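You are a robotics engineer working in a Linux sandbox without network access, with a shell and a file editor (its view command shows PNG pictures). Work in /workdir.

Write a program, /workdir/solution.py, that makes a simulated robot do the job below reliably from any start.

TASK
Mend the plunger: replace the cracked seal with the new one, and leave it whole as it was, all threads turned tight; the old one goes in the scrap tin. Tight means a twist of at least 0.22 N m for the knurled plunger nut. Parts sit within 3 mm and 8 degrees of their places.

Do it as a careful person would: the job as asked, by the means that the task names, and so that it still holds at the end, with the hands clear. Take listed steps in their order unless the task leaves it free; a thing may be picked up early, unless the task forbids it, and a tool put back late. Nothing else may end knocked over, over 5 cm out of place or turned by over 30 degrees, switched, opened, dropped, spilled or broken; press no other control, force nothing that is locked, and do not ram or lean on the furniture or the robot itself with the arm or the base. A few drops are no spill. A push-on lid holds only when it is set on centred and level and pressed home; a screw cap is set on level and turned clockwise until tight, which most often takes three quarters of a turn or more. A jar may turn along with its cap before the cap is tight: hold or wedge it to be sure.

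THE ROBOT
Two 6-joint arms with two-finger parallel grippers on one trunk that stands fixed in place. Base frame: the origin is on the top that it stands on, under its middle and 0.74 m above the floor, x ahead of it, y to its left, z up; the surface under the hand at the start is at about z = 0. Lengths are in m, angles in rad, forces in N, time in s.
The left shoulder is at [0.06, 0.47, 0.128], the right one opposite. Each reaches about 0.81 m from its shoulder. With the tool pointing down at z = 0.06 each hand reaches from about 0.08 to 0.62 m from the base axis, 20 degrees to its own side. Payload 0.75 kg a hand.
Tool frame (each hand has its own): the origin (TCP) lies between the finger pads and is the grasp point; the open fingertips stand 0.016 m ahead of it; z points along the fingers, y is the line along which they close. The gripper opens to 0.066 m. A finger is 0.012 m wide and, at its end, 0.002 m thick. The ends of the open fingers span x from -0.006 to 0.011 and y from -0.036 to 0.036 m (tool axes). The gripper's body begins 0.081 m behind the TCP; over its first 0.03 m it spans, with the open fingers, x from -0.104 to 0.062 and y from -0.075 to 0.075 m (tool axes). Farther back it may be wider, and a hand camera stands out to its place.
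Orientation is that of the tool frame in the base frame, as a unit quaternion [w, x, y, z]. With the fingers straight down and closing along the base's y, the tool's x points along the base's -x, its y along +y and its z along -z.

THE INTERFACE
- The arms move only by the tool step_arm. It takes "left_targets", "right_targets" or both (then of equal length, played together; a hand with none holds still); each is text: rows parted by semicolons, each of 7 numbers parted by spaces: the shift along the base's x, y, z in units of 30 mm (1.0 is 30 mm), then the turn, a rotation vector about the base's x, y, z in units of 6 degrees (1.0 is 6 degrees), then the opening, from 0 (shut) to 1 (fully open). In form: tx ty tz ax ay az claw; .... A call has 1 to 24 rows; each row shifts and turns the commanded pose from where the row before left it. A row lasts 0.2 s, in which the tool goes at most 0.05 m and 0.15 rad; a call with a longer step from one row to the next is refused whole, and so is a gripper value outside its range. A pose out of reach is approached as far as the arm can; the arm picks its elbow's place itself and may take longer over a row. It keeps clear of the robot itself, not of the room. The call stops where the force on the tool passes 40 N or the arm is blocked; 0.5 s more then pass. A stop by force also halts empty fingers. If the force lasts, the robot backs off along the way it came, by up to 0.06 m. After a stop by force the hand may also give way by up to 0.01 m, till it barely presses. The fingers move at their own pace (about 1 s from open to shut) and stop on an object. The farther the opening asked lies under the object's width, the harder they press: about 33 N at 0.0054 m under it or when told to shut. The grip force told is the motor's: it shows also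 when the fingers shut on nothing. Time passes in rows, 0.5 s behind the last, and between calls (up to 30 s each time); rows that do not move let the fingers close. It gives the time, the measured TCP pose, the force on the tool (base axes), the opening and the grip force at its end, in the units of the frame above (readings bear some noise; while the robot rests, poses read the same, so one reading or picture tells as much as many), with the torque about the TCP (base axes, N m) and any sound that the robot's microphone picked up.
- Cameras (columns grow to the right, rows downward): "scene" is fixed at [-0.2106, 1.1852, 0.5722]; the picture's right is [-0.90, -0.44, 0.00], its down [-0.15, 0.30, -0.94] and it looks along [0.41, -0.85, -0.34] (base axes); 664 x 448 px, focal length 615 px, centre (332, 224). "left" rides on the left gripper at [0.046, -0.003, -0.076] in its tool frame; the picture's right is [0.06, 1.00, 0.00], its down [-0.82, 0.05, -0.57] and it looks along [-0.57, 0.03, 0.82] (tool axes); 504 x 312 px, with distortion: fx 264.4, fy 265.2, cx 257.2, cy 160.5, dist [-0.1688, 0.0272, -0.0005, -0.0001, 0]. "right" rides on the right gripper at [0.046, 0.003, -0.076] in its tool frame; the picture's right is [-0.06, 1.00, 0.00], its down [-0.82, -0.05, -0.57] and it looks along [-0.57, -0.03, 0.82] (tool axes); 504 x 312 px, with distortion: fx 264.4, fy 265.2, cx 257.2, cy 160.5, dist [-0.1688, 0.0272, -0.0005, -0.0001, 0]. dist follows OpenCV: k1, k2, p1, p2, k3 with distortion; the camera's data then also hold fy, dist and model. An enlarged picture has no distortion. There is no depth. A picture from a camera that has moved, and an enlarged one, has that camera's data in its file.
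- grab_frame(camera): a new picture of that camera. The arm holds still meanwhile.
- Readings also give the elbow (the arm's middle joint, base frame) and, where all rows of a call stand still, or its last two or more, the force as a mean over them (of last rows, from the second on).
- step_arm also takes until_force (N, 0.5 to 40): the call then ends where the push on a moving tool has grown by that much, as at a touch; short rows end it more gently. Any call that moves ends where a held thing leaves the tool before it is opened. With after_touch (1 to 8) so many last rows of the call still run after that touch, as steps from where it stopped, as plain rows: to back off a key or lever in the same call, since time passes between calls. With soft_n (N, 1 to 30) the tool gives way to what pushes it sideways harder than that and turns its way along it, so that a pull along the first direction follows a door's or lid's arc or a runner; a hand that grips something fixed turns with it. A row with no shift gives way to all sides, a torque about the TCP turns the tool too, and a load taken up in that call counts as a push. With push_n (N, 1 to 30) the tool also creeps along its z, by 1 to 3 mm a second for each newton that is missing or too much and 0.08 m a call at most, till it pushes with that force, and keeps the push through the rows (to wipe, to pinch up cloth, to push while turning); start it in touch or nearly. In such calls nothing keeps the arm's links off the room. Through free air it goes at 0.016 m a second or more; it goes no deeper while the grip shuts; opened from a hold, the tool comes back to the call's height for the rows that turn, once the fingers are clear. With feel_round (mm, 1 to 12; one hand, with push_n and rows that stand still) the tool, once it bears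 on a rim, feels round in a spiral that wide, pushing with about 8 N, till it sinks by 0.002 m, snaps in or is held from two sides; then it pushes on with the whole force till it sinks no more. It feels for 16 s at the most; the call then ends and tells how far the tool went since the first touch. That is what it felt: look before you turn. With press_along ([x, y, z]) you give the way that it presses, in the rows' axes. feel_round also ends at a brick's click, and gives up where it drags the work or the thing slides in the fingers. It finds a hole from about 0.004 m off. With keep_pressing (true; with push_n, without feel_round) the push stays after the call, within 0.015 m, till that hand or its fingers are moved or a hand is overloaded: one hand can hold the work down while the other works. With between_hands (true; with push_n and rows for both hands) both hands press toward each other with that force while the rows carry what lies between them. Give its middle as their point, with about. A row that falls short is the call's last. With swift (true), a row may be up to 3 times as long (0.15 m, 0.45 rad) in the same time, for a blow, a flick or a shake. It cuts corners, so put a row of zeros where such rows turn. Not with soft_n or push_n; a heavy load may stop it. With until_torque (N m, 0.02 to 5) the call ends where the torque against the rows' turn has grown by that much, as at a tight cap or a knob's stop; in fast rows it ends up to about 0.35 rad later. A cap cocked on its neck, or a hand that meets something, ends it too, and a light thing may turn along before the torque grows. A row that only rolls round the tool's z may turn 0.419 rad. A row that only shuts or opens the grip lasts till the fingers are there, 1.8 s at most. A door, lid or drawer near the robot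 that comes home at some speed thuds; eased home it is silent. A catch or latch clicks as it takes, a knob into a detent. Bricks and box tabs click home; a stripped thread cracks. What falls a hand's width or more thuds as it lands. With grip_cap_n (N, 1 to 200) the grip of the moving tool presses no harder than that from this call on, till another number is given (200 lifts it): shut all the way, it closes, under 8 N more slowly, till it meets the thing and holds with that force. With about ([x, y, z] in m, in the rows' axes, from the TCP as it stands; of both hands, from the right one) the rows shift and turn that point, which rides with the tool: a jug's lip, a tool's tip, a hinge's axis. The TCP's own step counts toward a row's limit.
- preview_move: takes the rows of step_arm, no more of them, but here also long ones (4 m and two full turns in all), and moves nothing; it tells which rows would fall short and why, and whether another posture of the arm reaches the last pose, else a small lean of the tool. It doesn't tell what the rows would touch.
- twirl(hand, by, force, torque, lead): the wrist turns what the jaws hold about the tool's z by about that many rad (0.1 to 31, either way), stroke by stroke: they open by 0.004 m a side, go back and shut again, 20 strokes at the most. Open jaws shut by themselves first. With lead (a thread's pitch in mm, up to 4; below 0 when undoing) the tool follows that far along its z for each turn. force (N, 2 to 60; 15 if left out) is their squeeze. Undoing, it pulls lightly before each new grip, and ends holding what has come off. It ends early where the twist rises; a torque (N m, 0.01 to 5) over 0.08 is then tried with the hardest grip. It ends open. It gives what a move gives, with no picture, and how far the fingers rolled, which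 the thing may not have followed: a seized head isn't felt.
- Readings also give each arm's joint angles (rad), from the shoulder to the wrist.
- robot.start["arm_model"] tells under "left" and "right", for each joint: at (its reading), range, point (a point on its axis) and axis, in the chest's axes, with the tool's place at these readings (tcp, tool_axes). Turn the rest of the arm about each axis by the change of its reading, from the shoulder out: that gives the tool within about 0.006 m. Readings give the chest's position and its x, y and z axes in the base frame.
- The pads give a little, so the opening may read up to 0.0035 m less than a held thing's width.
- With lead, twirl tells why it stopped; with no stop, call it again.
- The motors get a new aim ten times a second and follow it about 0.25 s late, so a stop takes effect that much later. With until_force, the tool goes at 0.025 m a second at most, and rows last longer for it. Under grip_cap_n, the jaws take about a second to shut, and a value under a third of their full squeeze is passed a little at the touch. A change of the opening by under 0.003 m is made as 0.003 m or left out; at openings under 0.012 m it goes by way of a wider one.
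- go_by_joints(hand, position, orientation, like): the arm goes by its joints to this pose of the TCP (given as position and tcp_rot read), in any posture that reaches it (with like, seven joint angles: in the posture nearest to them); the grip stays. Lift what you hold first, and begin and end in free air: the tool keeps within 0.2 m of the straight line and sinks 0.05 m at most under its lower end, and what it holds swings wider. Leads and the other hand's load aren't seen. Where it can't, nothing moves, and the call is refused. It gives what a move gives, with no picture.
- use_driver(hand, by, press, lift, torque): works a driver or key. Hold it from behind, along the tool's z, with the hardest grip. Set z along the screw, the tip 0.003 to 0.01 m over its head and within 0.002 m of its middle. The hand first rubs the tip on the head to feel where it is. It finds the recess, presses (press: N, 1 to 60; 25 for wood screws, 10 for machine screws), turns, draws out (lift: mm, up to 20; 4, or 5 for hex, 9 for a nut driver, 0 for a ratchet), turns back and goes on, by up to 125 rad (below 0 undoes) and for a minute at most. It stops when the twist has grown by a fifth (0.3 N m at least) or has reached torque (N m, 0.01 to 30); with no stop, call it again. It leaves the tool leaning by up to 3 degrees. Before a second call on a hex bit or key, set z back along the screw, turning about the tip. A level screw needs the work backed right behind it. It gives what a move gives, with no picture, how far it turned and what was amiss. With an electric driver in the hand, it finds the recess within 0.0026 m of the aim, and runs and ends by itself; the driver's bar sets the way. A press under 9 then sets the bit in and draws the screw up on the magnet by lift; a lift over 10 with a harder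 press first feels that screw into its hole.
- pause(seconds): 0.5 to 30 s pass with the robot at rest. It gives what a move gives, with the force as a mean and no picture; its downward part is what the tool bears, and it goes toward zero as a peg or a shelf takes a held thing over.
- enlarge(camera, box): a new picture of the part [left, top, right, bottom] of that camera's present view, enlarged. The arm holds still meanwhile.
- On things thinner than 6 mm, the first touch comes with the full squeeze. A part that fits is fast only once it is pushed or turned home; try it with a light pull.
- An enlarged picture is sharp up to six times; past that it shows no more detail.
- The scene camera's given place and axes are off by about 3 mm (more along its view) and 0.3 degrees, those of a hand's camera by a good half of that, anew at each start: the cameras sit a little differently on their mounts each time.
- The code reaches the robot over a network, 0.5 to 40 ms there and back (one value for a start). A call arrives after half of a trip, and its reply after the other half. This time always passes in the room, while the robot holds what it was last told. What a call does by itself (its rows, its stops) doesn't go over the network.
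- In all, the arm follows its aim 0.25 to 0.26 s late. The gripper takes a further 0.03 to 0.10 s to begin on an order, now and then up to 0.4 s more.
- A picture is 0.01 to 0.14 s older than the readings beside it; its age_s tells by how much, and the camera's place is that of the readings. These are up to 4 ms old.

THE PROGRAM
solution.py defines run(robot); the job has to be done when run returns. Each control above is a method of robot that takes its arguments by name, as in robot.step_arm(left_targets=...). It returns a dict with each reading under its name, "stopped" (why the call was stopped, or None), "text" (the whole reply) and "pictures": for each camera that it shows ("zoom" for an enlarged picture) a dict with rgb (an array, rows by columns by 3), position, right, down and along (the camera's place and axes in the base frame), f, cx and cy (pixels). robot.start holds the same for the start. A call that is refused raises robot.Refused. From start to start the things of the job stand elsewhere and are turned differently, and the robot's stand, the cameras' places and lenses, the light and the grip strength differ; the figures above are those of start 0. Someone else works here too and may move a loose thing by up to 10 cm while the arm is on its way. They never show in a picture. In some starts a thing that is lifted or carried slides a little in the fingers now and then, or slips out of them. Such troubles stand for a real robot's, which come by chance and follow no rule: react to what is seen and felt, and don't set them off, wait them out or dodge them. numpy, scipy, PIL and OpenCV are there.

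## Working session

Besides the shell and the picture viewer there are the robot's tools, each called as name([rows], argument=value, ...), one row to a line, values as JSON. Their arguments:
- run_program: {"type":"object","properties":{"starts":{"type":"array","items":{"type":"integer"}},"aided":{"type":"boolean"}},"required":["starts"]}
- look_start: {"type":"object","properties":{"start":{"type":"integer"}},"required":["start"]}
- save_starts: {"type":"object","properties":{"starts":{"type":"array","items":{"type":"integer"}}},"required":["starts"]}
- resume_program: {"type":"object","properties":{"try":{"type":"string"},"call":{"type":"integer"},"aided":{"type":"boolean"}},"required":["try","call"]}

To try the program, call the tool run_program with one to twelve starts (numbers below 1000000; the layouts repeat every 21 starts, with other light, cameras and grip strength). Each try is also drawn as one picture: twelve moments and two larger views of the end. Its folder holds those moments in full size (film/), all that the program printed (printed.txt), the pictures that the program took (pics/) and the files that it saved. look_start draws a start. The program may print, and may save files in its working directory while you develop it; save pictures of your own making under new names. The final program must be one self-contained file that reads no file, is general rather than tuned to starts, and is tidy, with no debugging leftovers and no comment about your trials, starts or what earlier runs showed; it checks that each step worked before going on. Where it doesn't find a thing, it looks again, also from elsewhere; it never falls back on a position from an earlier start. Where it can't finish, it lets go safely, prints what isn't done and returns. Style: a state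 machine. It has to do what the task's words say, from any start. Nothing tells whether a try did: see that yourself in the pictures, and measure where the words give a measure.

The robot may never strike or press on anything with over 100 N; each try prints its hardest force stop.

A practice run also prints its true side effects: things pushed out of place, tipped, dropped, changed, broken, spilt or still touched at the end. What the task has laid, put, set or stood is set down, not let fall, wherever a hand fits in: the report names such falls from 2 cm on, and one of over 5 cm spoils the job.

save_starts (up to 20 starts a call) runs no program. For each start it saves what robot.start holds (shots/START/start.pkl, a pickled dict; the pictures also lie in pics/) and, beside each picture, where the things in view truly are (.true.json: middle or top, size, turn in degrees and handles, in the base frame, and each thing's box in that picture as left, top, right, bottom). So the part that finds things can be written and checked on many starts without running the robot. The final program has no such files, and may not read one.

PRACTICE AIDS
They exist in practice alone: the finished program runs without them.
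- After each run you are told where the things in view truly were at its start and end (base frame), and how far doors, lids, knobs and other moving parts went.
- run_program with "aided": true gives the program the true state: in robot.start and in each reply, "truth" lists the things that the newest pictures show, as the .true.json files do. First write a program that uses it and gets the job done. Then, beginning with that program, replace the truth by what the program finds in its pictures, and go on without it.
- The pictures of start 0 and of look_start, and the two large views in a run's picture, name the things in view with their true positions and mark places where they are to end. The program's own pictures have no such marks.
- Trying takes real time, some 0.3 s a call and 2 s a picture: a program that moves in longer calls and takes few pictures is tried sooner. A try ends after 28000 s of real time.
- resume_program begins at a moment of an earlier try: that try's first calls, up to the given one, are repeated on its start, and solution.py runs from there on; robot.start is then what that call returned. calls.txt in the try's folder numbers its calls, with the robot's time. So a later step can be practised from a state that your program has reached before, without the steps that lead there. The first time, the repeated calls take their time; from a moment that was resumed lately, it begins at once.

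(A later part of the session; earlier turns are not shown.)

```bash
cd /workdir && sed -n 620,1200p solution.py
```

```text
    SLACK = np.array([0.8, 1.5, 1.5, 1.5, 1.5, 4.0]) * 0.001
    LEAST_ELBOW, MOST_ELBOW, LEAST_WRIST = 0.62, 2.6, 0.35

    def __init__(self, robot, name):
        self.robot, self.name = robot, name
        start, model = robot.start, robot.start["arm_model"][name]
        chest = frame(start["chest position"], np.array(start["chest axes"]).T)
        self.home = np.array(model["at"])[self.JOINTS]
        self.limits = np.array(model["range"])[self.JOINTS]
        self.limits[2], self.limits[4, 0] = (self.LEAST_ELBOW, self.MOST_ELBOW), self.LEAST_WRIST
        self.axes = unit(np.array(model["axis"])[self.JOINTS] @ chest[:3, :3].T)
        self.points = apply(chest, np.array(model["point"])[self.JOINTS])
        tool = Rotation.from_matrix(np.array(model["tool_axes"]).T).as_matrix()
        self.home_pose = chest @ frame(model["tcp"], tool)
        self.note(start)
        self.trim = np.zeros(6)
        self.aim = self.q + self.sag(self.q)
        self.opening = 1.0

    def note(self, reply):
        self.reply = reply
        self.q = np.array(reply[self.name + "_joint angles"])[self.JOINTS]
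        self.pose = frame(reply[self.name + "_position"], self.forward(self.q)[0][:3, :3])
        self.gap = reply[self.name + "_finger_gap"]

    def forward(self, q):
        """The tool's pose and the Jacobian at these joint angles."""
        pose, axes, points = np.eye(4), [], []
        for axis, point, change in zip(self.axes, self.points, q - self.home):
            axes.append(pose[:3, :3] @ axis)
            points.append(apply(pose, point))
            turn = rot(axis * change)
            pose = pose @ frame(point - turn @ point, turn)
        pose = pose @ self.home_pose
        return pose, np.hstack([np.cross(axes, pose[:3, 3] - np.array(points)), axes]).T

    def solve(self, pose, q):
        """The joint angles near q for a pose; at the end of the arm's reach the tool leans."""
        weights, (low, high) = np.array([1, 1, 1, 0.03, 0.03, 0.03]), self.limits.T
        for _ in range(30):
            now, jacobian = self.forward(q)
            miss = np.r_[pose[:3, 3] - now[:3, 3], rotvec(pose[:3, :3] @ now[:3, :3].T)] * weights
            step = np.linalg.lstsq(jacobian * weights[:, None], miss, rcond=1e-4)[0]
            stuck = ((q <= low) & (step < 0)) | ((q >= high) & (step > 0))
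            if stuck.any():
                step = np.linalg.lstsq(jacobian * weights[:, None] * ~stuck, miss, rcond=1e-4)[0]
            q = np.clip(q + step / max(1, np.abs(step).max() / 0.3), low, high)
            if np.abs(step).max() < 1e-5:
                break
        return q

    def reach(self, position):
        return float(np.linalg.norm(np.asarray(position)[:2] - self.points[0, :2]))

    def bearing(self, position):
        way = np.asarray(position)[:2] - self.points[0, :2]
        return float(np.arctan2(way[1], way[0]))

    def joints(self, pose):
        """The joint angles for a pose in the arm's usual posture."""
        bearing, sense = self.bearing(pose[:3, 3]), self.axes[0, 2]
        roll = wrap(bearing - np.arctan2(-pose[0, 1], pose[1, 1]))
        return self.solve(pose, np.array([sense * bearing, 0.4, 1.3, 0, 1.3, sense * roll]))

    def manages(self, pose):
        if self.reach(pose[:3, 3]) > 0.7:
            return False
        q = self.joints(pose)
        distance, angle = apart(self.forward(q)[0], pose)
        at_ease = q[2] < self.MOST_ELBOW - 0.1 and q[4] > self.LEAST_WRIST + 0.2 and abs(q[5]) < 2.75
        return distance < MM and angle < DEG and at_ease

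    def sag(self, q):
        """How far the aim lies from a joint that friction does not hold either way."""
        return np.array([0, -51 * self.reach(self.forward(q)[0][:3, 3]), -8, 0, 0, 0]) * 0.001 + self.trim

    def band(self):
        """Half the dead band of each joint; the shoulder's grows with the reach."""
        return np.array([2.2, 38 * self.reach(self.pose[:3, 3]), 6, 4, 4.5, 3]) * 0.001

    def lead(self):
        return self.aim - self.q - self.sag(self.q)

    def send(self, aims, turn_most=0.145, **options):
        """Plays joint aims as rows."""
        rows, before = [], self.forward(self.aim)[0]
        for aim in aims:
            after = self.forward(aim)[0]
            shift, turn = after[:3, 3] - before[:3, 3], rotvec(after[:3, :3] @ before[:3, :3].T)
            count = int(max(np.linalg.norm(shift) / 0.048, np.linalg.norm(turn) / turn_most)) + 1
            row = np.r_[shift / 0.03 / count, turn / (6 * DEG) / count, self.opening]
            rows += [" ".join(f"{value:.5f}" for value in row)] * count
            before = after
        for first in range(0, len(rows), 24):
            text = ";".join(rows[first:first + 24])
            self.note(self.robot.step_arm(**{self.name + "_targets": text}, **options))
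            if self.reply["stopped"]:
                break
        self.aim = self.q.copy() if self.reply["stopped"] else np.array(aims[-1])
        if self.reply["stopped"] and "until_torque" not in options:
            raise Setback(self.reply["stopped"])
        return self.reply

    def jump(self, position):
        """Goes through free air to a place, fingers down; after that the aim is known exactly."""
        like = self.robot.start[self.name + "_joint angles"]
        self.note(self.robot.go_by_joints(hand=self.name, position=[float(value) for value in position],
                                          orientation=[0, 0, 1, 0], like=like))
        self.aim, self.trim = self.solve(frame(position, attitude()), self.q), np.zeros(6)

    def follow(self, path, free=True):
        """Drives the joints along a path. In free air, a lag beyond the dead band trims the aims."""
        band = self.band()
        resting, aims = self.q, []
        lead = np.clip(self.lead(), -band, band)
        for q in path:
            driven = np.abs(q - resting) > self.SLACK
            lead = np.where(driven, np.sign(q - resting) * band, lead)
            resting = np.where(driven, q, resting)
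            aims.append(resting + lead + self.sag(q))
        was = self.q
        self.send(aims)
        if free:
            if np.linalg.norm((self.forward(resting)[0] - self.pose)[:3, 3]) > 0.03:
                self.aim = self.q + self.sag(self.q)
                raise Setback("the arm did not get where it was sent")
            lag = self.lead()
            excess = np.where(np.abs(self.q - was) > 0.01, lag - lead, lag - np.clip(lag, -band, band))
            self.trim = np.clip(self.trim + excess, -0.06, 0.06)

    def move(self, *goals, pace=0.035, free=True):
        """Goes straight from pose to pose, as the arm reads them, by pace m a row and gently downward."""
        start, path = self.pose, [self.q]
        origin = self.forward(self.q)[0][:3, 3] - start[:3, 3]
        for goal in goals:
            shift, turn = goal[:3, 3] - start[:3, 3], rotvec(goal[:3, :3] @ start[:3, :3].T)
            count = int(max(np.linalg.norm(shift) / pace, -shift[2] / 0.02, np.linalg.norm(turn) / 0.12)) + 1
            for part in np.arange(1, count + 1) / count:
                pose = frame(origin + start[:3, 3] + shift * part, rot(turn * part) @ start[:3, :3])
                path.append(self.solve(pose, path[-1]))
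            start = goal
        self.follow(path[1:], free)

    def roll(self, angle, step=0.4, **options):
        """Turns only the wrist's last joint, to this angle."""
        turn = angle - self.aim[5]
        count = int(abs(turn) / step) + 1
        aims = [self.aim + np.eye(6)[5] * turn * part for part in np.arange(1, count + 1) / count]
        return self.send(aims, 0.41, **options)

    def miss(self, goal):
        return np.r_[goal[:3, 3] - self.pose[:3, 3], rotvec(goal[:3, :3] @ self.pose[:3, :3].T)]

    def settle(self, goal, across, height=1.2 * MM):
        """Trims the pose, mostly with the light joints, till it is that near the goal or will come no nearer."""
        trim = self.trim
        for _ in range(7):
            miss = self.miss(goal)
            level = np.linalg.norm(miss[3:]) < 1.0 * DEG
            if np.hypot(*miss[:2]) < across and abs(miss[2]) < height and level:
                return
            if np.linalg.norm(miss[:3]) > 6 * MM or not level:
                self.move(goal)
            else:
                ease = np.array([2, 10 if abs(miss[2]) > 0.8 * height else 0, 0, 10, 10, 10]) * 0.001
                scale = np.array([0.3 * MM, 0.3 * MM, 0.6 * MM, DEG, DEG, DEG])
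                slopes = self.forward(self.q)[1] * ease / scale[:, None]
                step = np.linalg.solve(slopes.T @ slopes + np.eye(6), slopes.T @ (miss / scale))
                self.follow([self.q + ease * step])
            self.trim = np.clip(self.trim, trim - 0.01, trim + 0.01)

    def relax(self):
        """Stops pressing on what the tool touches."""
        self.send([self.q + self.sag(self.q)])

    def grip(self, gap):
        self.opening = float(np.clip(gap / 0.066, 0, 1))
        self.send([self.aim])


# ---------------------------------------------------------------- one hand

TIP = 15.5 * MM
PAD = np.array([2.5, 0, 10.5]) * MM
CLOSE, WIDE = [100, 0, 410, 192], None


def tool_points(gap):
    """Points on the fingers, their tips first, and some millimetres outside the gripper's body and the wrist."""
    points = [(3.75 + across * (5.25 + 0.18 * back), side * (gap / 2 / MM + out * min(2.5 + 0.52 * back, 42)),
               TIP / MM - back) for back in (0, 8, 16, 26, 38, 52, 66, 80)
              for across in (-1, 0, 1) for out in (0, 0.5, 1) for side in (-1, 1)]
    points += [(x, y, z) for x in np.linspace(-110, 68, 13) for y in np.linspace(-81, 81, 12) for z in (-75, -111)]
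    points += [(x, y, z) for x in (-45, 0, 45) for y in (-45, 0, 45) for z in range(-140, -270, -40)]
    return np.array(points) * MM


def off_ground(pose, ground):
    """The tool's pose, raised till the fingertips are clear of the ground."""
    tips = apply(pose, [(-1.5 * MM, 0, TIP), (9 * MM, 0, TIP)])[:, 2].min()
    return frame(UP * max(0, ground + 4 * MM - tips)) @ pose


def around(point, rotation, pad=PAD):
    """The tool's pose with its pads either side of a point."""
    return frame(point - rotation @ pad, rotation)


class Hand(Arm):
    """An arm with its camera, its load, and what pictures have shown of the errors in its readings."""

    def __init__(self, robot, name, rest):
        super().__init__(robot, name)
        view = View(robot.start["pictures"][name])
        self.rest = np.array(rest)
        self.given = inv(view.pose) @ self.pose
        self.mount = Fit(view, finger_edges(self.gap), self.given, [3 * MM] * 3 + [0.002] * 3, 12).pose
        self.offsets, self.rise = np.zeros(6), 0.0
        self.stand = self.load = self.hold = None
        self.hold_seen = True

    def send(self, aims, turn_most=0.145, **options):
        reply = super().send(aims, turn_most, **options)
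        if self.load and not self.holds():
            raise Setback(f"the {self.load.name} is no longer in the fingers")
        return reply

    def place(self):
        """The tool's true pose."""
        return frame(self.pose[:3, 3] + UP * self.rise, self.forward(self.q + self.offsets)[0][:3, :3])

    def yaw(self):
        place = self.place()
        return float(np.arctan2(-place[0, 1], place[1, 1]))

    def reading(self, pose):
        """What the arm reads when its tool truly has this pose."""
        position = pose[:3, 3] - UP * self.rise
        q = self.joints(frame(position, pose[:3, :3]))
        error = self.forward(q + self.offsets)[0][:3, :3] @ self.forward(q)[0][:3, :3].T
        return frame(position, error.T @ pose[:3, :3])

    def learn(self, view, seen):
        """The stand is upright on the table: seeing it gives the tool's true tilt and height."""
        tool, stand = self.place(), view.eye @ seen
        level = swing(stand[:3, 2], UP)
        offset = level @ (stand[:3, 3] - tool[:3, 3])
        self.offsets[3:] += np.linalg.solve(self.forward(self.q + self.offsets)[1][3:, 3:], rotvec(level))
        self.rise = -offset[2] - self.pose[2, 3]
        self.stand = frame((tool[:3, 3] + offset) * [1, 1, 0], level @ stand[:3, :3])
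        view.eye = self.place() @ inv(self.mount)

    def look(self, box=CLOSE):
        """A new picture, with the fingers masked; so is the load, once its pose in them is measured."""
        if box is WIDE:
            view = View(self.robot.grab_frame(camera=self.name)["pictures"][self.name])
        else:
            view = View(self.robot.enlarge(camera=self.name, box=box)["pictures"]["zoom"])
        self.pose = frame((view.pose @ self.given)[:3, 3], self.pose[:3, :3])
        view.eye = self.place() @ inv(self.mount)
        for side in (-1, 1):
            view.cover(apply(self.mount, finger_hull(self.gap, side)), 0.008 * view.focal[0])
        if self.load:
            if not self.by_faces():
                self.inspect(view)
            view.cover(apply(self.mount @ self.hold, self.load.shape.hull()), 0.012 * view.focal[0])
        return view

    def inspect(self, view):
        """Measures how the load sits in the fingers."""
        pinch = UP * apply(inv(self.hold), PAD)[2]
        pinched = apply(self.hold, pinch) * [1, 0, 1]
        spread = [3 * MM, 0.7 * MM, 3 * MM, 0.012, 0.06, 1e-5]
        for turns, least in (([0, -8, 8, -17, 17, -28, 28], 0.6), ([-40, 40, -55, 55, -70, 70, -90, 90], 0.7)):
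            poses = [self.mount @ frame(pinched + deeper * UP, FLIP @ turned(0, self.pitch() + turn * DEG))
                     @ frame(-pinch) for turn in turns for deeper in (0, -4 * MM, 4 * MM)]
            fit = best_fit(view, self.load.shape, poses, spread, (0.005, 0.12), pinch)
            self.hold_seen = fit.support > least
            if self.hold_seen:
                self.hold = inv(self.mount) @ fit.pose
                return

    def by_faces(self):
        """Whether the load is pinched by its two faces instead of its rim."""
        return abs(self.hold[1, 2]) > 0.7

    def pitch(self):
        """The load's tilt when the fingers point straight down."""
        return -np.pi / 2 if self.by_faces() else tilt_of(FLIP @ self.hold[:3, :3], 0)

    def holds(self):
        return self.gap > 0.009

    def take(self, part):
        """Shuts the fingers on a part."""
        self.grip(0)
        self.hold, self.hold_seen = inv(self.place()) @ part.pose, True
        widths = [part.shape.height()] if self.by_faces() else [part.neck[1], part.waist[1]]
        if all(abs(self.gap + 1.5 * MM - width) > 4 * MM for width in widths):
            raise Setback(f"the fingers missed the {part.name}")
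        centred = UP * part.shape.height() / 2 * self.by_faces()
        rotation = FLIP @ turned(np.copysign(np.pi / 2, self.hold[1, 2]) * self.by_faces(), self.pitch())
        self.load, self.hold = part, frame(apply(self.hold, centred) * [1, 0, 1], rotation) @ frame(-centred)

    def release(self):
        self.load = None
        self.grip(self.gap + 11 * MM)

    def carrying(self, pose):
        """The tool's pose when the load has this one."""
        return pose @ inv(self.hold)

    def go(self, pose, **options):
        self.move(self.reading(pose), **options)

    def lift(self, height, **options):
        """Goes straight up or down till the tool's origin is at this height."""
        pose = self.pose.copy()
        pose[2, 3] = height - self.rise
        self.move(pose, **options)

    def points_of_tool(self):
        load = [apply(self.hold, self.load.shape.hull())] if self.load else []
        return np.vstack([tool_points(self.gap)] + load)

    def travel(self, goal, clutter, **options):
        """Goes up, across by the joints as high as the things on the way call for, and down."""
        goal = self.reading(goal)
        if np.linalg.norm((goal - self.pose)[:2, 3]) < 0.012 and apart(goal, self.pose)[1] < 0.2:
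            return self.move(goal, **options)
        change = self.joints(goal) - self.q
        count = int(max(np.linalg.norm((goal - self.pose)[:2, 3]) / 0.033, np.abs(change).max() / 0.14)) + 2
        way = self.q + np.outer(np.linspace(0, 1, count), change)
        stops = np.array([self.forward(q)[0] for q in way])
        places = [frame(stop[:3, 3] + UP * self.rise, self.forward(q + self.offsets)[0][:3, :3])
                  for stop, q in zip(stops, way)]
        heights = stops[:, 2, 3] + clutter.depths(places, self.points_of_tool(), 0.02, 0.035) + 0.014
        heights = np.maximum(maximum_filter1d(heights, 3), stops[:, 2, 3])
        stops[:, 2, 3] = np.minimum(np.maximum.accumulate(heights), np.maximum.accumulate(heights[::-1])[::-1])
        self.move(*stops, goal, **options)

    def face_ahead(self):
        """Unwinds the wrist till the camera looks away from the shoulder."""
        self.roll(0)


# ---------------------------------------------------------------- the job

ROD_TOP = 0.129
NUT_FREE = 0.1276
PITCH = 2 * MM
SWING = 2.8
BEARS, STRAINS, TIGHT = 0.16, 0.24, 0.47
LEANS = np.array([-32, -24, -16, -8, 0, 8, 16, 24, 32, 42, 52]) * DEG
BACK_OFF = frame(UP * -0.042)
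LEFT_SIDE, MIDDLE, RIGHT_SIDE = np.array([(0.35, 0.38, 0), (0.4, 0.1, 0), (0.35, -0.1, 0)])  # where searches begin


class Part:
    """A ring of the plunger, with sizes given in mm; its seat is its foot's height on the rod.

    Upright it is held by its neck, otherwise by its waist: each a height over its foot, and the width there.
    """

    def __init__(self, name, shape, colour, seat, neck, waist=None, either_way=False):
        self.name, self.shape, self.colour, self.either_way = name, shape, colour, either_way
        self.seat = self.height = seat * MM
        self.neck, self.waist = np.array(neck) * MM, np.array(waist or neck) * MM
        self.pose, self.lost, self.searches, self.tried = np.eye(4), False, 0, []

    def rests_at(self, height):
        """Notes its foot's height on the rod; a plain ring that is nearly down lies on its seat."""
        self.height = self.seat if self.shape is not NUT and height < self.seat + 6 * MM else height

    def seated(self):
        return abs(self.height - self.seat) < 4.5 * MM

    def perched(self):
        """Whether it only hangs on the rod's end."""
        return self.height > ROD_TOP

    def spot(self):
        return self.shape.spot(self.pose)

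    def flat(self):
        return abs(self.pose[2, 2]) > 0.99

    def ready(self):
        return self.flat() and (self.pose[2, 2] > 0 or self.either_way)

    def askew(self, tilt):
        """How far a tilt is from one in which the part can be used."""
        return wrap(2 * tilt) / 2 if self.either_way else wrap(tilt)

    def righting(self, pitch):
        """The tool's lean that takes the part as far toward upright as it goes near the table."""
        return float(np.clip(-self.askew(pitch), LEANS[0], LEANS[-1]))

    def grasp(self):
        return self.neck if self.pose[2, 2] > 0.7 else self.waist

    def gripping(self, rotation):
        return off_ground(around(apply(self.pose, UP * self.grasp()[0]), rotation), max(self.spot()[2], -2 * MM))

    def lose(self, position):
        self.pose, self.lost, self.tried = frame(position * [1, 1, 0]), True, []


class Job:
    """The state machine: each state is a method that returns the next one."""

    MOST_SETBACKS, MOST_STATES, MOST_SEARCHES = 14, 170, 3

    def __init__(self, robot):
        self.robot = robot
        self.left = self.hand = Hand(robot, "left", (0.34, 0.46, 0.24))
        self.right = Hand(robot, "right", (0.2, -0.32, 0.26))
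        self.old = Part("cracked seal", SEAL, "grey", 56, (9, 51), either_way=True)
        self.new = Part("new seal", SEAL, "orange", 56, (12, 51), (9, 51))
        self.nut = Part("nut", NUT, "grey", 115, (8, 34))
        kept = [Part("spacer", SPACER, "brass", 60, (20, 40), (13, 40)),
                Part("upper seal", SEAL, "orange", 86, (9, 51)),
                Part("follower", FOLLOWER, "brass", 90, (19.5, 28), (5, 40)), self.nut]
        self.stack, self.mended = [self.old] + kept, [self.new] + kept
        self.new.lose(LEFT_SIDE)
        self.table, self.blocked = Table(), []
        self.part = self.tin = None
        self.tight = self.binned = False

    def run(self, state):
        setbacks = 0
        for count in itertools.count():
            if state is None:
                return
            if setbacks > self.MOST_SETBACKS or count > self.MOST_STATES:
                state = self.give_up
            try:
                state = state()
            except (Setback, self.robot.Refused) as setback:
                print(f"Setback in {state.__name__}: {setback}")
                setbacks += 1
                state = None if state == self.give_up else self.recover

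    # ------------------------------------------------------------ states

    def survey(self):
        self.right.jump(self.right.rest)
        self.left.jump((0.14, 0.1, 0.24))
        self.find_stand()
        if self.tin is None:
            self.find_tin()
        return self.choose

    def choose(self):
        """Picks the next step from where the parts are."""
        in_order = self.stack == self.mended[:len(self.stack)]
        in_order = in_order and all(part.seated() or (part is self.nut and not part.perched()) for part in self.stack)
        wanted = (self.mended[len(self.stack):] + [self.old])[0] if in_order else None
        if self.hand.load:
            if self.hand.load is not wanted or self.hand is not self.worker(wanted) or not self.sits_well():
                return self.put_aside
            return self.put_in_tin if wanted is self.old else self.thread_on
        for part in self.loose():
            can_wait = part is self.old and part.searches and not self.tight
            if (part.lost or not part.ready()) and not can_wait:
                self.part = part
                return self.search if part.lost else self.fetch
        if not in_order:
            return self.undo_nut if self.stack[-1] is self.nut else self.lift_off
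        if wanted is self.old and not self.tight:
            return self.tighten
        self.part = wanted
        return self.finish if self.binned else self.fetch

    def search(self):
        """Looks over the table for the part in work, first round where it was last."""
        part = self.part
        if part.searches == self.MOST_SEARCHES:
            return self.give_up
        for hand, pose in self.viewpoints(part.spot(), (self.left, self.right)):
            self.use(hand)
            self.travel(pose)
            view = self.look(WIDE)
            if any(self.identify(self.look(view.box(spot, 0.11)), part, spot) for spot in self.candidates(view, part)):
                if self.confirm(part, hand) is not None:
                    part.searches = 0
                    return self.choose
        part.searches += 1
        raise Setback(f"the {part.name} is not to be seen within reach")

    def undo_nut(self):
        """Turns the nut off its thread; the last stroke begins well before the end and goes past it."""
        hand, nut = self.use(self.left), self.nut
        self.part, self.tight = nut, False
        self.hover()
        for stroke in range(16):
            before = nut.height
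            self.take_nut(-SWING)
            to_go = (NUT_FREE - (nut.height + before) / 2) / PITCH * 2 * np.pi
            perched = stroke == 0 and nut.perched()
            off_thread = stroke % 4 == 3 and nut.height < nut.seat + 2 * MM
            turn = 2 * SWING if to_go < 3.8 else min(2 * SWING, to_go - 2.2)
            if not perched:
                hand.roll(turn - SWING)
            nut.height = min(nut.height + turn / (2 * np.pi) * PITCH, NUT_FREE)
            if (to_go < 3.8 or perched or off_thread) and self.nut_comes_off():
                self.stack.pop()
                hand.face_ahead()
                return self.choose
            hand.load = None
        raise Setback("the nut does not come off")

    def lift_off(self):
        hand, part = self.use(self.left), self.stack[-1]
        self.part = part
        hand.grip(part.neck[1] + 16 * MM)
        if not self.on_rod(self.hover(), part):
            raise Setback(f"the {part.name} does not show on the rod")
        self.reach_for(around(self.on_axis(part.neck[0], part.pose)[:3, 3], self.at_rod(part)))
        hand.take(part)
        hand.go(hand.carrying(self.on_axis(ROD_TOP + 0.014)), pace=0.01, free=False)
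        self.stack.pop()
        return self.choose

    def put_aside(self):
        """Sets the load down on a bare place, as near upright as the hand can turn it."""
        hand, part = self.hand, self.hand.load
        for _ in range(4):
            rest = self.plan_rest(self.free_spots(part))
            spot = part.shape.spot(rest)
            tool = hand.carrying(rest)
            self.travel(frame(spot + UP * 0.095, attitude(np.arctan2(-tool[0, 1], tool[1, 1]))))
            self.look()
            if self.room_at(spot, part) > part.shape.radius() + 0.012:
                break
        self.set_down(self.plan_rest([(0, spot)]))
        self.confirm(part, hand)
        return self.choose

    def fetch(self):
        """Picks up the part in work; where its own hand cannot, the other one does and hands it on by the table."""
        part = self.part
        grip = self.confirm(part, self.worker(part))
        self.binned = part is self.old and bool(part.tried) and self.in_tin(part)
        if grip is None or self.binned:
            return self.choose
        hand = self.hand
        part.tried.append(grip)
        self.reach_for(grip, height=2 * MM)
        hand.take(part)
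        hand.go(hand.place() @ frame(UP * -0.035), pace=0.015, free=False)
        self.look()
        return self.choose

    def thread_on(self):
        """Brings the load's hole over the rod and lowers it to its seat, or the nut to its thread."""
        hand, part = self.hand, self.hand.load
        self.hover()
        for _ in range(6):
            if not self.line_up():
                return self.put_aside
            if self.start_nut() if part is self.nut else self.slip_over():
                break
            hand.go(hand.carrying(self.on_axis(ROD_TOP + 0.012, yaw=hand.yaw())), pace=0.01, free=False)
            hand.face_ahead()
        else:
            raise Setback(f"the {part.name} does not go onto the rod")
        if part is not self.nut:
            seat = self.on_axis(part.seat - 3 * MM, frame(self.foot() * [1, 1, 0]))
            hand.go(hand.carrying(seat), pace=0.01, free=False)
        felt = self.foot()[2]
        part.rests_at(felt)
        self.stack.append(part)
        hand.release()
        if part is not self.nut:
            if not self.on_rod(self.hover(), part):
                raise Setback(f"the {part.name} does not show on the rod")
            part.rests_at(min(felt, part.height))
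        return self.choose

    def tighten(self):
```

```bash
cd /workdir && sed -n 1200,1783p solution.py
```

```text
    def tighten(self):
        """Runs the nut down its thread; the last of the way goes in steps, with the twist read after each."""
        hand, nut = self.use(self.left), self.nut
        self.part = nut
        if apart(hand.place(), self.on_axis(nut.height))[0] > 0.03:
            self.hover()
        runs_free = True
        for _ in range(12):
            self.take_nut(SWING)
            if nut.perched():
                hand.release()
                break
            hand.lift(hand.place()[2, 3] - 2 * MM, free=False)
            free = (nut.height - nut.seat - 3 * MM) / PITCH * 2 * np.pi * runs_free
            stiff = free > 0.3 and hand.roll(max(SWING - free, -SWING), until_torque=BEARS)["stopped"]
            tight = not stiff and self.pull_tight()
            nut.height = max(nut.seat, nut.height - (SWING - hand.q[5]) / (2 * np.pi) * PITCH)
            hand.release()
            if tight or stiff:
                if not self.on_rod(self.hover(), nut):
                    raise Setback("the nut does not show on the rod")
                if not nut.seated():
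                    break
                if tight:
                    self.tight = True
                    return self.choose
                runs_free = False
        return self.undo_nut

    def put_in_tin(self):
        hand, part = self.hand, self.hand.load
        if self.tin is None:
            self.find_tin()
        for _ in range(5):
            middle = self.tin[:3, 3]
            self.travel(frame(UP * 0.05) @ hand.carrying(self.plan_rest([(0, middle)])))
            if not self.sight_tin(self.look(WIDE), self.tin):
                self.find_tin()
            elif np.linalg.norm(self.tin[:3, 3] - middle) < 0.012:
                break
        else:
            raise Setback("the scrap tin does not show from above")
        self.set_down(self.plan_rest([(0, self.tin[:3, 3] + UP * 4 * MM)]))
        self.binned = self.confirm(part, hand) is not None and self.in_tin(part)
        return self.choose

    def recover(self):
        """Gets the hand clear, and finds out whether the part in work is held, on the rod or lost."""
        hand, part = self.hand, self.part
        hand.note(self.robot.pause(seconds=1.0))
        place = hand.place()
        at_rod = hand.stand is not None and np.linalg.norm((place - hand.stand)[:2, 3]) < 0.04 and place[2, 3] > 0.06
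        if hand.load and not hand.holds():
            hand.load.lose(place[:3, 3])
        if not hand.holds() or not hand.load or hand.load in self.stack:
            hand.load = None
            hand.grip(0.066)
        hand.lift(max(place[2, 3], ROD_TOP + 0.05 if at_rod else 0.09), pace=0.015, free=False)
        if abs(hand.q[3]) < 0.2:
            hand.face_ahead()
        self.travel(self.outlook(hand, place[:3, 3]), free=False)
        hand.jump(hand.pose[:3, 3] + UP * 0.01)
        if self.left.stand is None:
            return self.survey
        if at_rod and part and not hand.load and (part.lost or part in self.stack):
            self.stack = [other for other in self.stack if other is not part] + [part]
            part.lost = not self.on_rod(self.hover(), part)
            if part.lost:
                self.stack.pop().lose(hand.stand[:3, 3])
        return self.choose

    def finish(self):
        self.retire()
        print("Done: the new seal is in, the nut is tight and the cracked seal lies in the tin.")

    def give_up(self):
        """Tells what is left to do, sets down what is held and takes the hand away."""
        undone = [f"fit the {part.name}" for part in self.mended if part not in self.stack]
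        undone += ["tighten the nut"] * (not self.tight) + ["put the cracked seal in the tin"] * (not self.binned)
        print("Not done:", ", ".join(undone))
        hand = self.hand
        if hand.load and hand.load not in self.stack and hand.holds():
            self.set_down(self.plan_rest(self.free_spots(hand.load)))
        hand.load = None
        hand.grip(0.066)
        self.retire()

    # ------------------------------------------------------------ sharing out the work

    def worker(self, part):
        return self.right if part is self.old else self.left

    def other(self, hand):
        return self.left if hand is self.right else self.right

    def travel(self, pose, **options):
        self.hand.travel(pose, self.clutter(), **options)

    def retire(self):
        self.travel(frame(self.hand.rest, attitude()), free=False)

    def use(self, hand):
        """Makes this the working hand, with the other out of its way."""
        if hand is not self.hand:
            self.retire()
            self.hand = hand
        if hand.stand is None:
            self.find_stand()
        return hand

    # ------------------------------------------------------------ the plunger

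    def stand(self):
        return self.hand.stand if self.hand.stand is not None else self.other(self.hand).stand

    def plunger(self, parts):
        shape = STAND
        for part in parts:
            shape = shape.plus(part.shape, part.height)
        return shape

    def on_axis(self, height, base=None, yaw=None):
        """An upright pose at a height over the stand's middle or another base, turned away from the shoulder."""
        foot = (self.stand() if base is None else base)[:3, 3]
        return frame(foot + UP * height, turned(self.hand.bearing(self.stand()[:3, 3]) if yaw is None else yaw))

    def rod_lean(self, part):
        """The tool's lean at the rod: none, unless that is near the end of the arm's reach."""
        beyond = self.left.reach(self.stand()[:3, 3]) - 0.53
        return 0.0 if part is self.nut else float(np.clip(5 * beyond, 0, 0.25))

    def at_rod(self, part):
        return attitude(self.hand.bearing(self.stand()[:3, 3]), self.rod_lean(part))

    def foot(self):
        return (self.hand.place() @ self.hand.hold)[:3, 3]

    def sits_well(self):
        hand, part = self.hand, self.hand.load
        askew = abs(part.askew(hand.pitch() + self.rod_lean(part)))
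        return hand.hold_seen and askew < (5.8 if part is self.nut else 13) * DEG

    # ------------------------------------------------------------ looking

    def look(self, box=CLOSE):
        view = self.hand.look(box)
        self.table.note(view)
        return view

    def outlook(self, hand, point, turn=0.0, distance=0.15):
        """A pose from which the camera shows a point on the table, facing away from the shoulder but for a turn."""
        bearing = hand.bearing(point)
        point = hand.points[0] * [1, 1, 0] + turned(bearing) @ [np.clip(hand.reach(point), 0.33, 0.62), 0, 0.21]
        return frame(point, attitude(bearing + turn)) @ frame([distance, 0, 0])

    def viewpoints(self, near, hands):
        """Hands and their poses to search from, those that best show this point first."""
        clutter, options = self.clutter(tall=True), []
        for hand in hands:
            points = [near] + [hand.points[0] + turned(bearing * DEG) @ [reach, 0, 0]
                               for bearing in range(-80, 81, 32) for reach in (0.33, 0.51)]
            for point, turn in itertools.product(points, (0, -1, 1)):
                pose = self.outlook(hand, point, turn)
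                clear = pose[0, 3] > 0.08 and clutter.depths([pose], tool_points(0.066), 0)[0] < 0
                if clear and on_top(point, 0.1) and hand.manages(pose):
                    cost = np.linalg.norm((point - near)[:2]) + 0.25 * (hand is not self.hand) + 0.2 * abs(turn)
                    options.append((cost, hand, pose))
        return [option[1:] for option in sorted(options, key=lambda option: option[0])]

    def find_stand(self):
        """Looks for the stand's plate, from elsewhere when need be, and fits the whole stand there."""
        hand, known = self.hand, self.stand()
        near = MIDDLE if known is None else known[:3, 3]
        poses = [None if known is None else self.outlook(hand, near, 0, 0.19)]
        poses += [pose for _, pose in self.viewpoints(near, [hand])]
        for count in range(10):
            pose = poses.pop(0) if poses else None
            if pose is not None:
                self.travel(pose)
            view = self.look(WIDE)
            score, square = find_square(view, "grey", 0.07, 0.014)
            if score < 0.3:
                continue
            shape, spread = self.plunger(self.stack), [0.02, 0.02, 0.01, 0.06, 0.06, 0.1]
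            fit = best_fit(view, shape, [inv(view.eye) @ square], spread, (0.03, 0.03), UP * 0.03)
            quarters = [fit.pose @ frame(rotation=turned(quarter * np.pi / 2)) for quarter in range(4)]
            fit = max((Fit(view, shape, pose, spread, 4, UP * 0.03) for pose in quarters), key=lambda fit: fit.support)
            if fit.support > (0.75 if count < 4 else 0.65) and fit.count > 300:
                hand.learn(view, fit.pose)
                self.spot_tin(view)
                return
            if count % 2 == 0:
                poses.insert(0, self.outlook(hand, square[:3, 3]))
        raise Setback("the stand is not to be seen")

    def sight(self, view):
        """Fits the stand near where it was last seen, leaving out the part in work."""
        hand = self.hand
        shape = self.plunger([part for part in self.stack if part is not self.part])
        if self.part in self.stack and self.part is not hand.load:
            shape = shape.plus(self.part.shape.bulk(), self.part.height)
        tilt = 0.004 if hand.load else 0.01
        spread = [5 * MM, 5 * MM, 3 * MM, tilt, tilt, 0.04]
        fit = best_fit(view, shape, [inv(view.eye) @ hand.stand], spread, (0.1, 0.1), UP * 0.14)
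        if fit.support < 0.62 or fit.count < 70:
            return False
        hand.learn(view, fit.pose)
        return True

    def hover(self):
        """Goes over the rod, makes sure of the stand's place from there and returns that picture."""
        hand = self.hand
        for _ in range(5):
            over = self.on_axis(ROD_TOP + 0.016)
            goal = hand.carrying(over) if hand.load else around(over[:3, 3] + UP * 9 * MM, self.at_rod(self.part))
            if np.linalg.norm((hand.place() - over)[:2, 3]) < 0.015 and hand.place()[2, 3] < goal[2, 3] - 0.01:
                hand.lift(goal[2, 3], pace=0.02)
                if abs(hand.q[5]) > 0.3:
                    hand.face_ahead()
            self.travel(goal)
            view = self.look()
            if not self.sight(view):
                self.find_stand()
            elif apart(self.on_axis(ROD_TOP + 0.016), over)[0] < 0.012:
                return view
        raise Setback("the stand does not show from above")

    def on_rod(self, view, part):
        """Whether the picture shows a part on top of the others on the rod, or cocked on its end; notes how high."""
        stand, middle = inv(view.eye) @ self.hand.stand, UP * part.shape.height() / 2
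        upright = [frame(UP * height) for height in [part.height, *np.arange(part.seat, ROD_TOP + 2 * MM, 2 * MM)]]
        cocked = [frame(UP * (ROD_TOP - depth * MM), turned(yaw * DEG, tilt * DEG))
                  for yaw in range(0, 360, 30) for tilt in (18, 32, 46) for depth in (3, 7)]
        for poses, shift, tilt, reach, least in ((upright, 0.7, 0.01, 0.004, 0.6), (cocked, 2, 0.12, 0.03, 0.77)):
            spread = [shift * MM, shift * MM, 2 * MM, tilt, tilt, 1e-5]
            fit = best_fit(view, part.shape, [stand @ pose for pose in poses], spread, (reach, reach),
                           screens=[(self.plunger(self.stack[:-1]), stand)])
            if fit.support >= least and fit.count >= 30:
                part.pose = frame(apply(view.eye @ fit.pose, middle) - middle)
                part.rests_at(part.pose[2, 3] if poses is upright else ROD_TOP + 2 * MM)
                return True
        return False

    def loose(self):
        return [part for part in self.mended + [self.old] if part not in self.stack and part is not self.hand.load]

    def mask_others(self, view, part):
        back = inv(view.eye)
        for other in self.loose():
            if other is not part and not other.lost:
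                view.cover(apply(back @ other.pose, other.shape.hull()), 0)
        for other in self.stack:
            view.cover(apply(back @ self.on_axis(other.height), other.shape.hull()), 0)

    def candidates(self, view, part):
        """Spots at which a wide picture seems to show a part, the likeliest first; a second search asks less."""
        plan = Plan(view, 7 * MM, TOP + 0.03, 0.06)
        self.mask_others(view, part)
        near = np.linalg.norm(plan.points[..., :2] - view.eye[:2, 3], axis=-1) < 0.4
        matches = []
        for point in plan.points[plan.seen & near]:
            found = find_shape(view, part.shape, point, 0.036)
            matches += [(score, pose) for score, pose in found[:3]
                        if on_top(pose[:3, 3]) and part.colour in colours_of(view, part.shape, pose)][:1]
        matches.sort(key=lambda match: -match[0])
        fits = [fit_shape(view, part.shape, part.shape.spot(pose), 0.01) for _, pose in matches[:6]]
        spots, least = [], 0.3 if part.searches else 0.45
        for fit in sorted((fit for fit in fits if fit and fit.merit > least), key=lambda fit: -fit.evidence):
            spot = part.shape.spot(fit.place)
            spots += [spot] * all(np.linalg.norm(spot - other) > 0.025 for other in spots)
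        return spots[:3]

    def identify(self, view, part, spot):
        """Whether an enlarged picture shows a lost part at a spot, and not another of its colour; notes how it lies."""
        unmasked = view.free.copy()
        self.mask_others(view, part)
        fit = fit_shape(view, part.shape, spot, 0.02)
        if fit is None or fit.merit < 0.58:
            return False
        view.free = unmasked
        evidence, colours = PartFit(view, part.shape, fit.place).evidence, colours_of(view, part.shape, fit.place)
        for other in self.loose():
            if other.colour in colours and other.shape is not part.shape:
                rival = fit_shape(view, other.shape, part.shape.spot(fit.place), 0.01)
                if rival and rival.evidence > 1.25 * evidence:
                    return False
        return self.accept(view, part, fit, 0.58)

    def locate(self, view, part):
        """Whether a close picture shows a loose part as it was thought to lie, or clearly otherwise; notes how."""
        shape, turns = part.shape, [0] if part.flat() else [0, -0.15, 0.15, -0.3, 0.3]
        matches = find_shape(view, shape, part.spot(), 0.018, [turned(turn) @ part.pose[:3, :3] for turn in turns])
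        expected = max((PartFit(view, shape, pose) for pose in [part.pose] + [pose for _, pose in matches]),
                       key=lambda fit: fit.evidence)
        other = fit_shape(view, shape, part.spot(), 0.04)
        if other and other.evidence > 1.1 * expected.evidence and self.accept(view, part, other, 0.58):
            return True
        return self.accept(view, part, expected, 0.3 if expected.edge_on else 0.45)

    def accept(self, view, part, fit, least):
        """Notes a fit as the part's pose if it is good, of its colour and where a part can lie."""
        shape, pose = part.shape, fit.place
        *aside, ground = apply(inv(self.stand()), shape.spot(pose))
        lowest = -0.005 if np.abs(aside).max() < 0.065 else -0.02
        can_lie = on_top(pose[:3, 3]) and np.hypot(*aside) > 0.03 and ground > lowest
        if fit.merit < least or not can_lie or part.colour not in colours_of(view, shape, pose):
            return False
        if shape.mirrored and pose[:3, 2] @ part.pose[:3, 2] < -0.2:
            pose = shape.inverted(pose)
        part.pose, part.lost = shape.levelled(pose), False
        return True

    def confirm(self, part, hand):
        """Looks at a loose part from just short of the grip on it, and returns that grip."""
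        hand, grip = self.plan_grip(part, hand)
        for _ in range(4):
            if grip is None:
                break
            self.use(hand)
            if abs(hand.gap - part.grasp()[1] - 16 * MM) > 4 * MM:
                hand.grip(part.grasp()[1] + 16 * MM)
            self.travel(grip @ BACK_OFF)
            if not self.locate(self.look(), part):
                break
            before, (hand, grip) = grip, self.plan_grip(part, hand)
            if grip is not None and hand is self.hand and np.all(np.less(apart(grip, before), (0.012, 0.15))):
                return grip
        part.lost, part.tried = True, []
        return None

    def sight_tin(self, view, pose):
        """Fits the tin's rim near a pose; it counts only where that fixes the tin's place both ways."""
        poses = [inv(view.eye) @ frame([*pose[:2, 3], z * MM], pose[:3, :3]) for z in (0, 7, -7, 14)]
        fit = best_fit(view, TIN, poses, [0.02, 0.02, 0.004, 0.02, 0.02, 0.15], (0.15, 0.15))
        if fit.support < 0.8 or fit.count < 30 or fit.doubt[:2].max() > 3 * MM:
            return False
        seen = view.eye @ fit.pose
        self.tin = frame(seen[:3, 3], turned(np.arctan2(seen[1, 0], seen[0, 0])))
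        return True

    def spot_tin(self, view):
        score, square = find_square(view, "red", 0.065, 0.02)
        return score > 0.25 and self.sight_tin(view, square)

    def find_tin(self):
        near = RIGHT_SIDE if self.tin is None else self.tin[:3, 3]
        for _, pose in self.viewpoints(near, [self.hand]):
            self.travel(pose)
            if self.spot_tin(self.look(WIDE)):
                return
        raise Setback("the scrap tin is not to be seen")

    def in_tin(self, part):
        return self.tin is not None and np.abs(apply(inv(self.tin), part.spot())[:2]).max() < 0.05

    # ------------------------------------------------------------ room on the table

    def clutter(self, leaving_out=None, tall=False):
        """The things to keep clear of; with tall, also the robot's own posts and a slope along the far side."""
        clutter, stand = Clutter(), self.stand()
        if stand is not None:
            clutter.add(stand, 0.0155, 0, (0.07, 0.07))
            clutter.add(stand, 0.056, 0.024)
            clutter.add(stand, ROD_TOP, 0.009)
            for part in self.stack:
                clutter.add(stand, part.height + part.shape.height(), part.shape.radius())
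        for part in self.loose():
            if part is not leaving_out and not part.lost:
                top = apply(part.pose, part.shape.hull())[:, 2].max()
                clutter.add(frame(part.spot()), top, part.shape.radius() * (1 if part.flat() else 1.2))
        if self.tin is not None:
            for quarter in range(4):
                clutter.add(self.tin @ frame(rotation=turned(quarter * np.pi / 2)) @ frame([0.064, 0, 0]),
                            0.036, 0.007, (0, 0.064))
        if tall:
            for foot in (np.zeros(3), self.left.points[0], self.right.points[0]):
                clutter.add(frame(foot), 0.4, 0.06)
            for beyond, top in ((0, 0.04), (0.025, 0.075), (0.05, 0.11)):
                clutter.add(frame([0.75 + beyond, 0, 0]), top, 0, (0.2, 1))
        return clutter

    def room(self, part):
        taken = [(other.spot(), other.shape.radius()) for other in self.loose() if other is not part and not other.lost]
        return self.table.room(taken + [(self.stand()[:3, 3], 0.085)] + [(spot, 0.02) for spot in self.blocked])

    def room_at(self, spot, part):
        return self.room(part).flat[np.linalg.norm(self.table.points - spot, axis=-1).argmin()]

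    def free_spots(self, part):
        """Bare places within reach, with their costs; within both hands' reach if the part is to change hands."""
        points = self.table.points
        shared = self.worker(part) is not self.hand or part is self.old
        wish = np.array([0.2, -0.01, 0]) if shared else self.stand()[:3, 3] + [-0.16, 0.04, 0]
        cost = np.linalg.norm(points - wish, axis=-1) + 20 * np.maximum(0.05 - self.room(part), 0)
        cost += 20 * np.maximum(0.13 - points[..., 0], 0)
        for hand in (self.left, self.right) if shared else (self.hand,):
            cost += 20 * np.maximum(np.linalg.norm(points[..., :2] - hand.points[0, :2], axis=-1) - 0.53, 0)
        cost, points = cost[::3, ::3].ravel(), points[::3, ::3].reshape(-1, 3)
        order = cost.argsort()
        return [(cost[at], points[at]) for at in np.r_[order[:12], order[12:400:5]]]

    def cheapest(self, hand, part, options):
        """Of options (cost, the tool's poses, result): the least cost and its result.

        Brushing a thing adds to the cost; running deep into one rules the option out.
        """
        clutter, points = self.clutter(part, tall=True), tool_points(min(part.grasp()[1] + 16 * MM, 0.066))
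        depths = np.array([max(0, clutter.depths(poses, points, 3 * MM).max()) for _, poses, _ in options])
        costs = [cost for cost, _, _ in options] + 100 * depths
        for at in np.argsort(costs):
            if depths[at] < 0.022 and all(hand.manages(pose) for pose in options[at][1]):
                return costs[at], options[at][2]
        return np.inf, None

    def grips(self, hand, part):
        """Grips on a loose part: those cost least that lean little and let it be stood upright.

        One on its side may also be taken by its faces, which serves only to move it to where there is room.
        """
        bearing, usual = hand.bearing(part.spot()), self.rod_lean(part) * (part is not self.old)
        along = np.arctan2(part.pose[1, 2], part.pose[0, 2])
        by_rim = bearing + np.arange(-135, 136, 15) * DEG if part.flat() else along + np.array([0, np.pi])
        by_faces = along + np.array([-90, 90]) * DEG if abs(part.pose[2, 2]) < 0.5 else []
        for yaw, lean in itertools.product([*by_rim, *by_faces], [usual, *LEANS]):
            grip = part.gripping(attitude(yaw, lean))
            pitch = tilt_of(part.pose[:3, :3], yaw) - lean
            cost = 0.3 * abs(lean - usual)
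            cost += 1.0 if yaw in by_faces else max(0, abs(part.askew(pitch + part.righting(pitch))) - 0.4)
            cost += 0.02 * abs(wrap(yaw - bearing)) + 0.03 * abs(wrap(yaw - hand.yaw()))
            cost += 0.3 * sum(apart(grip, tried)[1] < 0.4 for tried in part.tried)
            yield cost, [grip, grip @ BACK_OFF], grip

    def plan_grip(self, part, hand):
        """The hand that is to take a loose part, this one if it can do so well, and its grip (None if out of reach)."""
        cost, grip = self.cheapest(hand, part, list(self.grips(hand, part)))
        if cost > 0.8:
            other = self.other(hand)
            other_cost, other_grip = self.cheapest(other, part, list(self.grips(other, part)))
            if other_cost + 0.8 < cost:
                return other, other_grip
        return hand, grip

    def plan_rest(self, spots):
        """The pose in which to let go of the load, at one of these spots (given with their costs).

        A part that is upside down is turned onto its side, and one that would only fall back is set
        down as it is; either goes where there is room to take it again with the fingers leaning.
        """
        hand, part = self.hand, self.hand.load
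        pitch = hand.pitch()
        righted = pitch if hand.by_faces() else wrap(pitch + part.righting(pitch))
        flat = pitch - wrap(2 * pitch) / 2
        unfinished, hopeless = abs(part.askew(righted)) > np.array([50, 110]) * DEG
        options = []
        for (cost, spot), turn in itertools.product(spots, np.array([0, -30, 30, -60, 60, -90, 90]) * DEG):
            yaw = hand.bearing(spot) + turn
            next_grips = [around(spot + UP * 0.012, attitude(yaw, lean)) for lean in LEANS[[0, -1]]] * int(unfinished)
            for tilt, more, penalty in ((flat if hopeless else righted, next_grips, 0), (pitch, [], 1.5)):
                rest = part.shape.resting(spot, turned(yaw, tilt))
                options.append((cost + 0.02 * abs(turn) + penalty, [hand.carrying(rest)] + more, rest))
        rest = self.cheapest(hand, part, options)[1]
        if rest is None:
            raise Setback(f"there is no place within reach for the {part.name}")
        return rest

    # ------------------------------------------------------------ handling

    def reach_for(self, pose, across=1.2 * MM, height=1.2 * MM):
        """Goes sideways till the fingers point at a pose, and then ahead to it."""
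        hand, goal = self.hand, self.hand.reading(pose)
        *aside, ahead = hand.miss(goal)[:3] @ goal[:3, :3]
        if np.hypot(*aside) > 5 * MM and ahead > 8 * MM:
            hand.move(goal @ frame(UP * -ahead), pace=0.015)
        if np.linalg.norm(hand.miss(goal)[:3]) > 6 * MM:
            hand.move(goal, pace=0.015)
        if hand.miss(goal)[:3] @ goal[:3, 2] > 12 * MM:
            raise Setback("something is in the way of the fingers")
        hand.settle(goal, across, height)

    def set_down(self, rest):
        """Lowers the load onto the ground and lets go; it settles on the nearest of its faces."""
        hand, part = self.hand, self.hand.load
        spot, yaw = part.shape.spot(rest), np.arctan2(-rest[0, 1], rest[1, 1])
        pose, tilt = off_ground(hand.carrying(rest), spot[2]), tilt_of(rest[:3, :3], yaw)
        if np.any(np.greater(apart(pose, hand.place()), (0.1, 0.1))):
            self.travel(frame(UP * 0.035) @ pose)
        hand.go(frame(UP * -4 * MM) @ pose, pace=0.012, free=False)
        if hand.place()[2, 3] > pose[2, 3] + 0.022:
            self.blocked.append(spot)
            raise Setback(f"the {part.name} does not get down to the ground")
        settled = min((0, part.shape.lying, np.pi), key=lambda face: abs(face - abs(tilt)))
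        part.pose, part.tried = part.shape.resting(spot, turned(yaw, np.copysign(settled, tilt))), []
        hand.relax()
        hand.release()

    def line_up(self):
        """Brings the load's hole just over the rod's end and checks that in a picture, while it sits well."""
        hand = self.hand
        for _ in range(4):
            if not self.sits_well():
                break
            self.reach_for(hand.carrying(self.on_axis(ROD_TOP + 5 * MM)), 0.5 * MM)
            if not self.sight(self.look()):
                raise Setback("the stand does not show past the load")
            if np.linalg.norm((self.foot() - hand.stand[:3, 3])[:2]) < 0.9 * MM:
                break
        return self.sits_well()

    def slip_over(self):
        hand = self.hand
        for depth in (7 * MM, 11 * MM):
            hand.go(hand.carrying(self.on_axis(ROD_TOP - depth)), pace=0.004, free=False)
            if self.foot()[2] < ROD_TOP - 4 * MM:
                return True
        return False

    def start_nut(self):
        """Sets the nut on the rod's end and gives it the first turn without letting go.

        A push then tells whether the thread has taken it: upside down, it just slides on.
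        """
        hand = self.hand

        def at(height):
            return hand.carrying(self.on_axis(height, yaw=hand.yaw()))

        hand.roll(SWING)
        self.sight(self.look())
        self.reach_for(at(ROD_TOP + 3 * MM), 0.5 * MM)
        hand.go(at(NUT_FREE - 3 * MM), pace=0.004, free=False)
        self.stack.append(self.nut)
        stopped = hand.roll(-SWING, 0.3, until_torque=0.15)["stopped"]
        touching = at(NUT_FREE - 3 * MM)
        hand.go(frame(UP * -6 * MM) @ touching, pace=0.004, free=False)
        seen = self.sight(self.look())
        off = self.foot() - self.on_axis(NUT_FREE)[:3, 3]
        slid = seen and off[2] < -5.5 * MM
        straight = np.linalg.norm(off[:2]) < 1.8 * MM and abs((hand.place() @ hand.hold)[2, 2]) > np.cos(8 * DEG)
        taken = seen and straight and not slid and not stopped and off[2] < 0.6 * MM
        if not taken:
            hand.go(touching, pace=0.004, free=False)
            hand.roll(SWING)
        self.stack.pop()
        if slid:
            hand.hold = NUT.inverted(hand.hold)
            raise Setback("the nut is upside down")
        return taken

    def take_nut(self, angle):
        """With open jaws, turns the wrist to this angle; then grips the nut on the wrist's axis."""
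        hand, nut = self.hand, self.nut
        hand.grip(nut.neck[1] + 16 * MM)
        hand.roll(angle)
        view = self.look()
        if not (self.sight(view) and self.on_rod(view, nut)):
            raise Setback("the nut does not show on the rod")
        self.reach_for(around(nut.pose[:3, 3], attitude(hand.yaw()), np.array([0.5, 0, 13.5]) * MM), 0.9 * MM)
        hand.take(nut)

    def nut_comes_off(self):
        """Lifts the nut a little and sees whether the stand has stayed behind."""
        hand = self.hand
        height, rise = hand.place()[2, 3], hand.rise
        hand.lift(height + 0.012, pace=0.006, free=False)
        if self.sight(self.look()) and self.foot()[2] > self.nut.height + 4 * MM:
            hand.lift(ROD_TOP + 0.04, pace=0.01)
            return True
        hand.rise = rise
        hand.lift(height, pace=0.006, free=False)
        return False

    def pull_tight(self):
        """Turns on till the twist reads tight, or has long been near that with the fingers sliding."""
        hand, twist, strain = self.hand, 0.0, 0.0
        while hand.aim[5] > 0.01 - SWING and twist < TIGHT and strain < 0.8:
            twist = hand.roll(hand.aim[5] - (0.04 if twist > BEARS else 0.18))[hand.name + "_wrist_torque"][2]
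            strain += max(0, twist - STRAINS)
        hand.roll(hand.q[5])
        return twist >= TIGHT or strain >= 0.8


def run(robot):
    job = Job(robot)
    job.run(job.survey)
```

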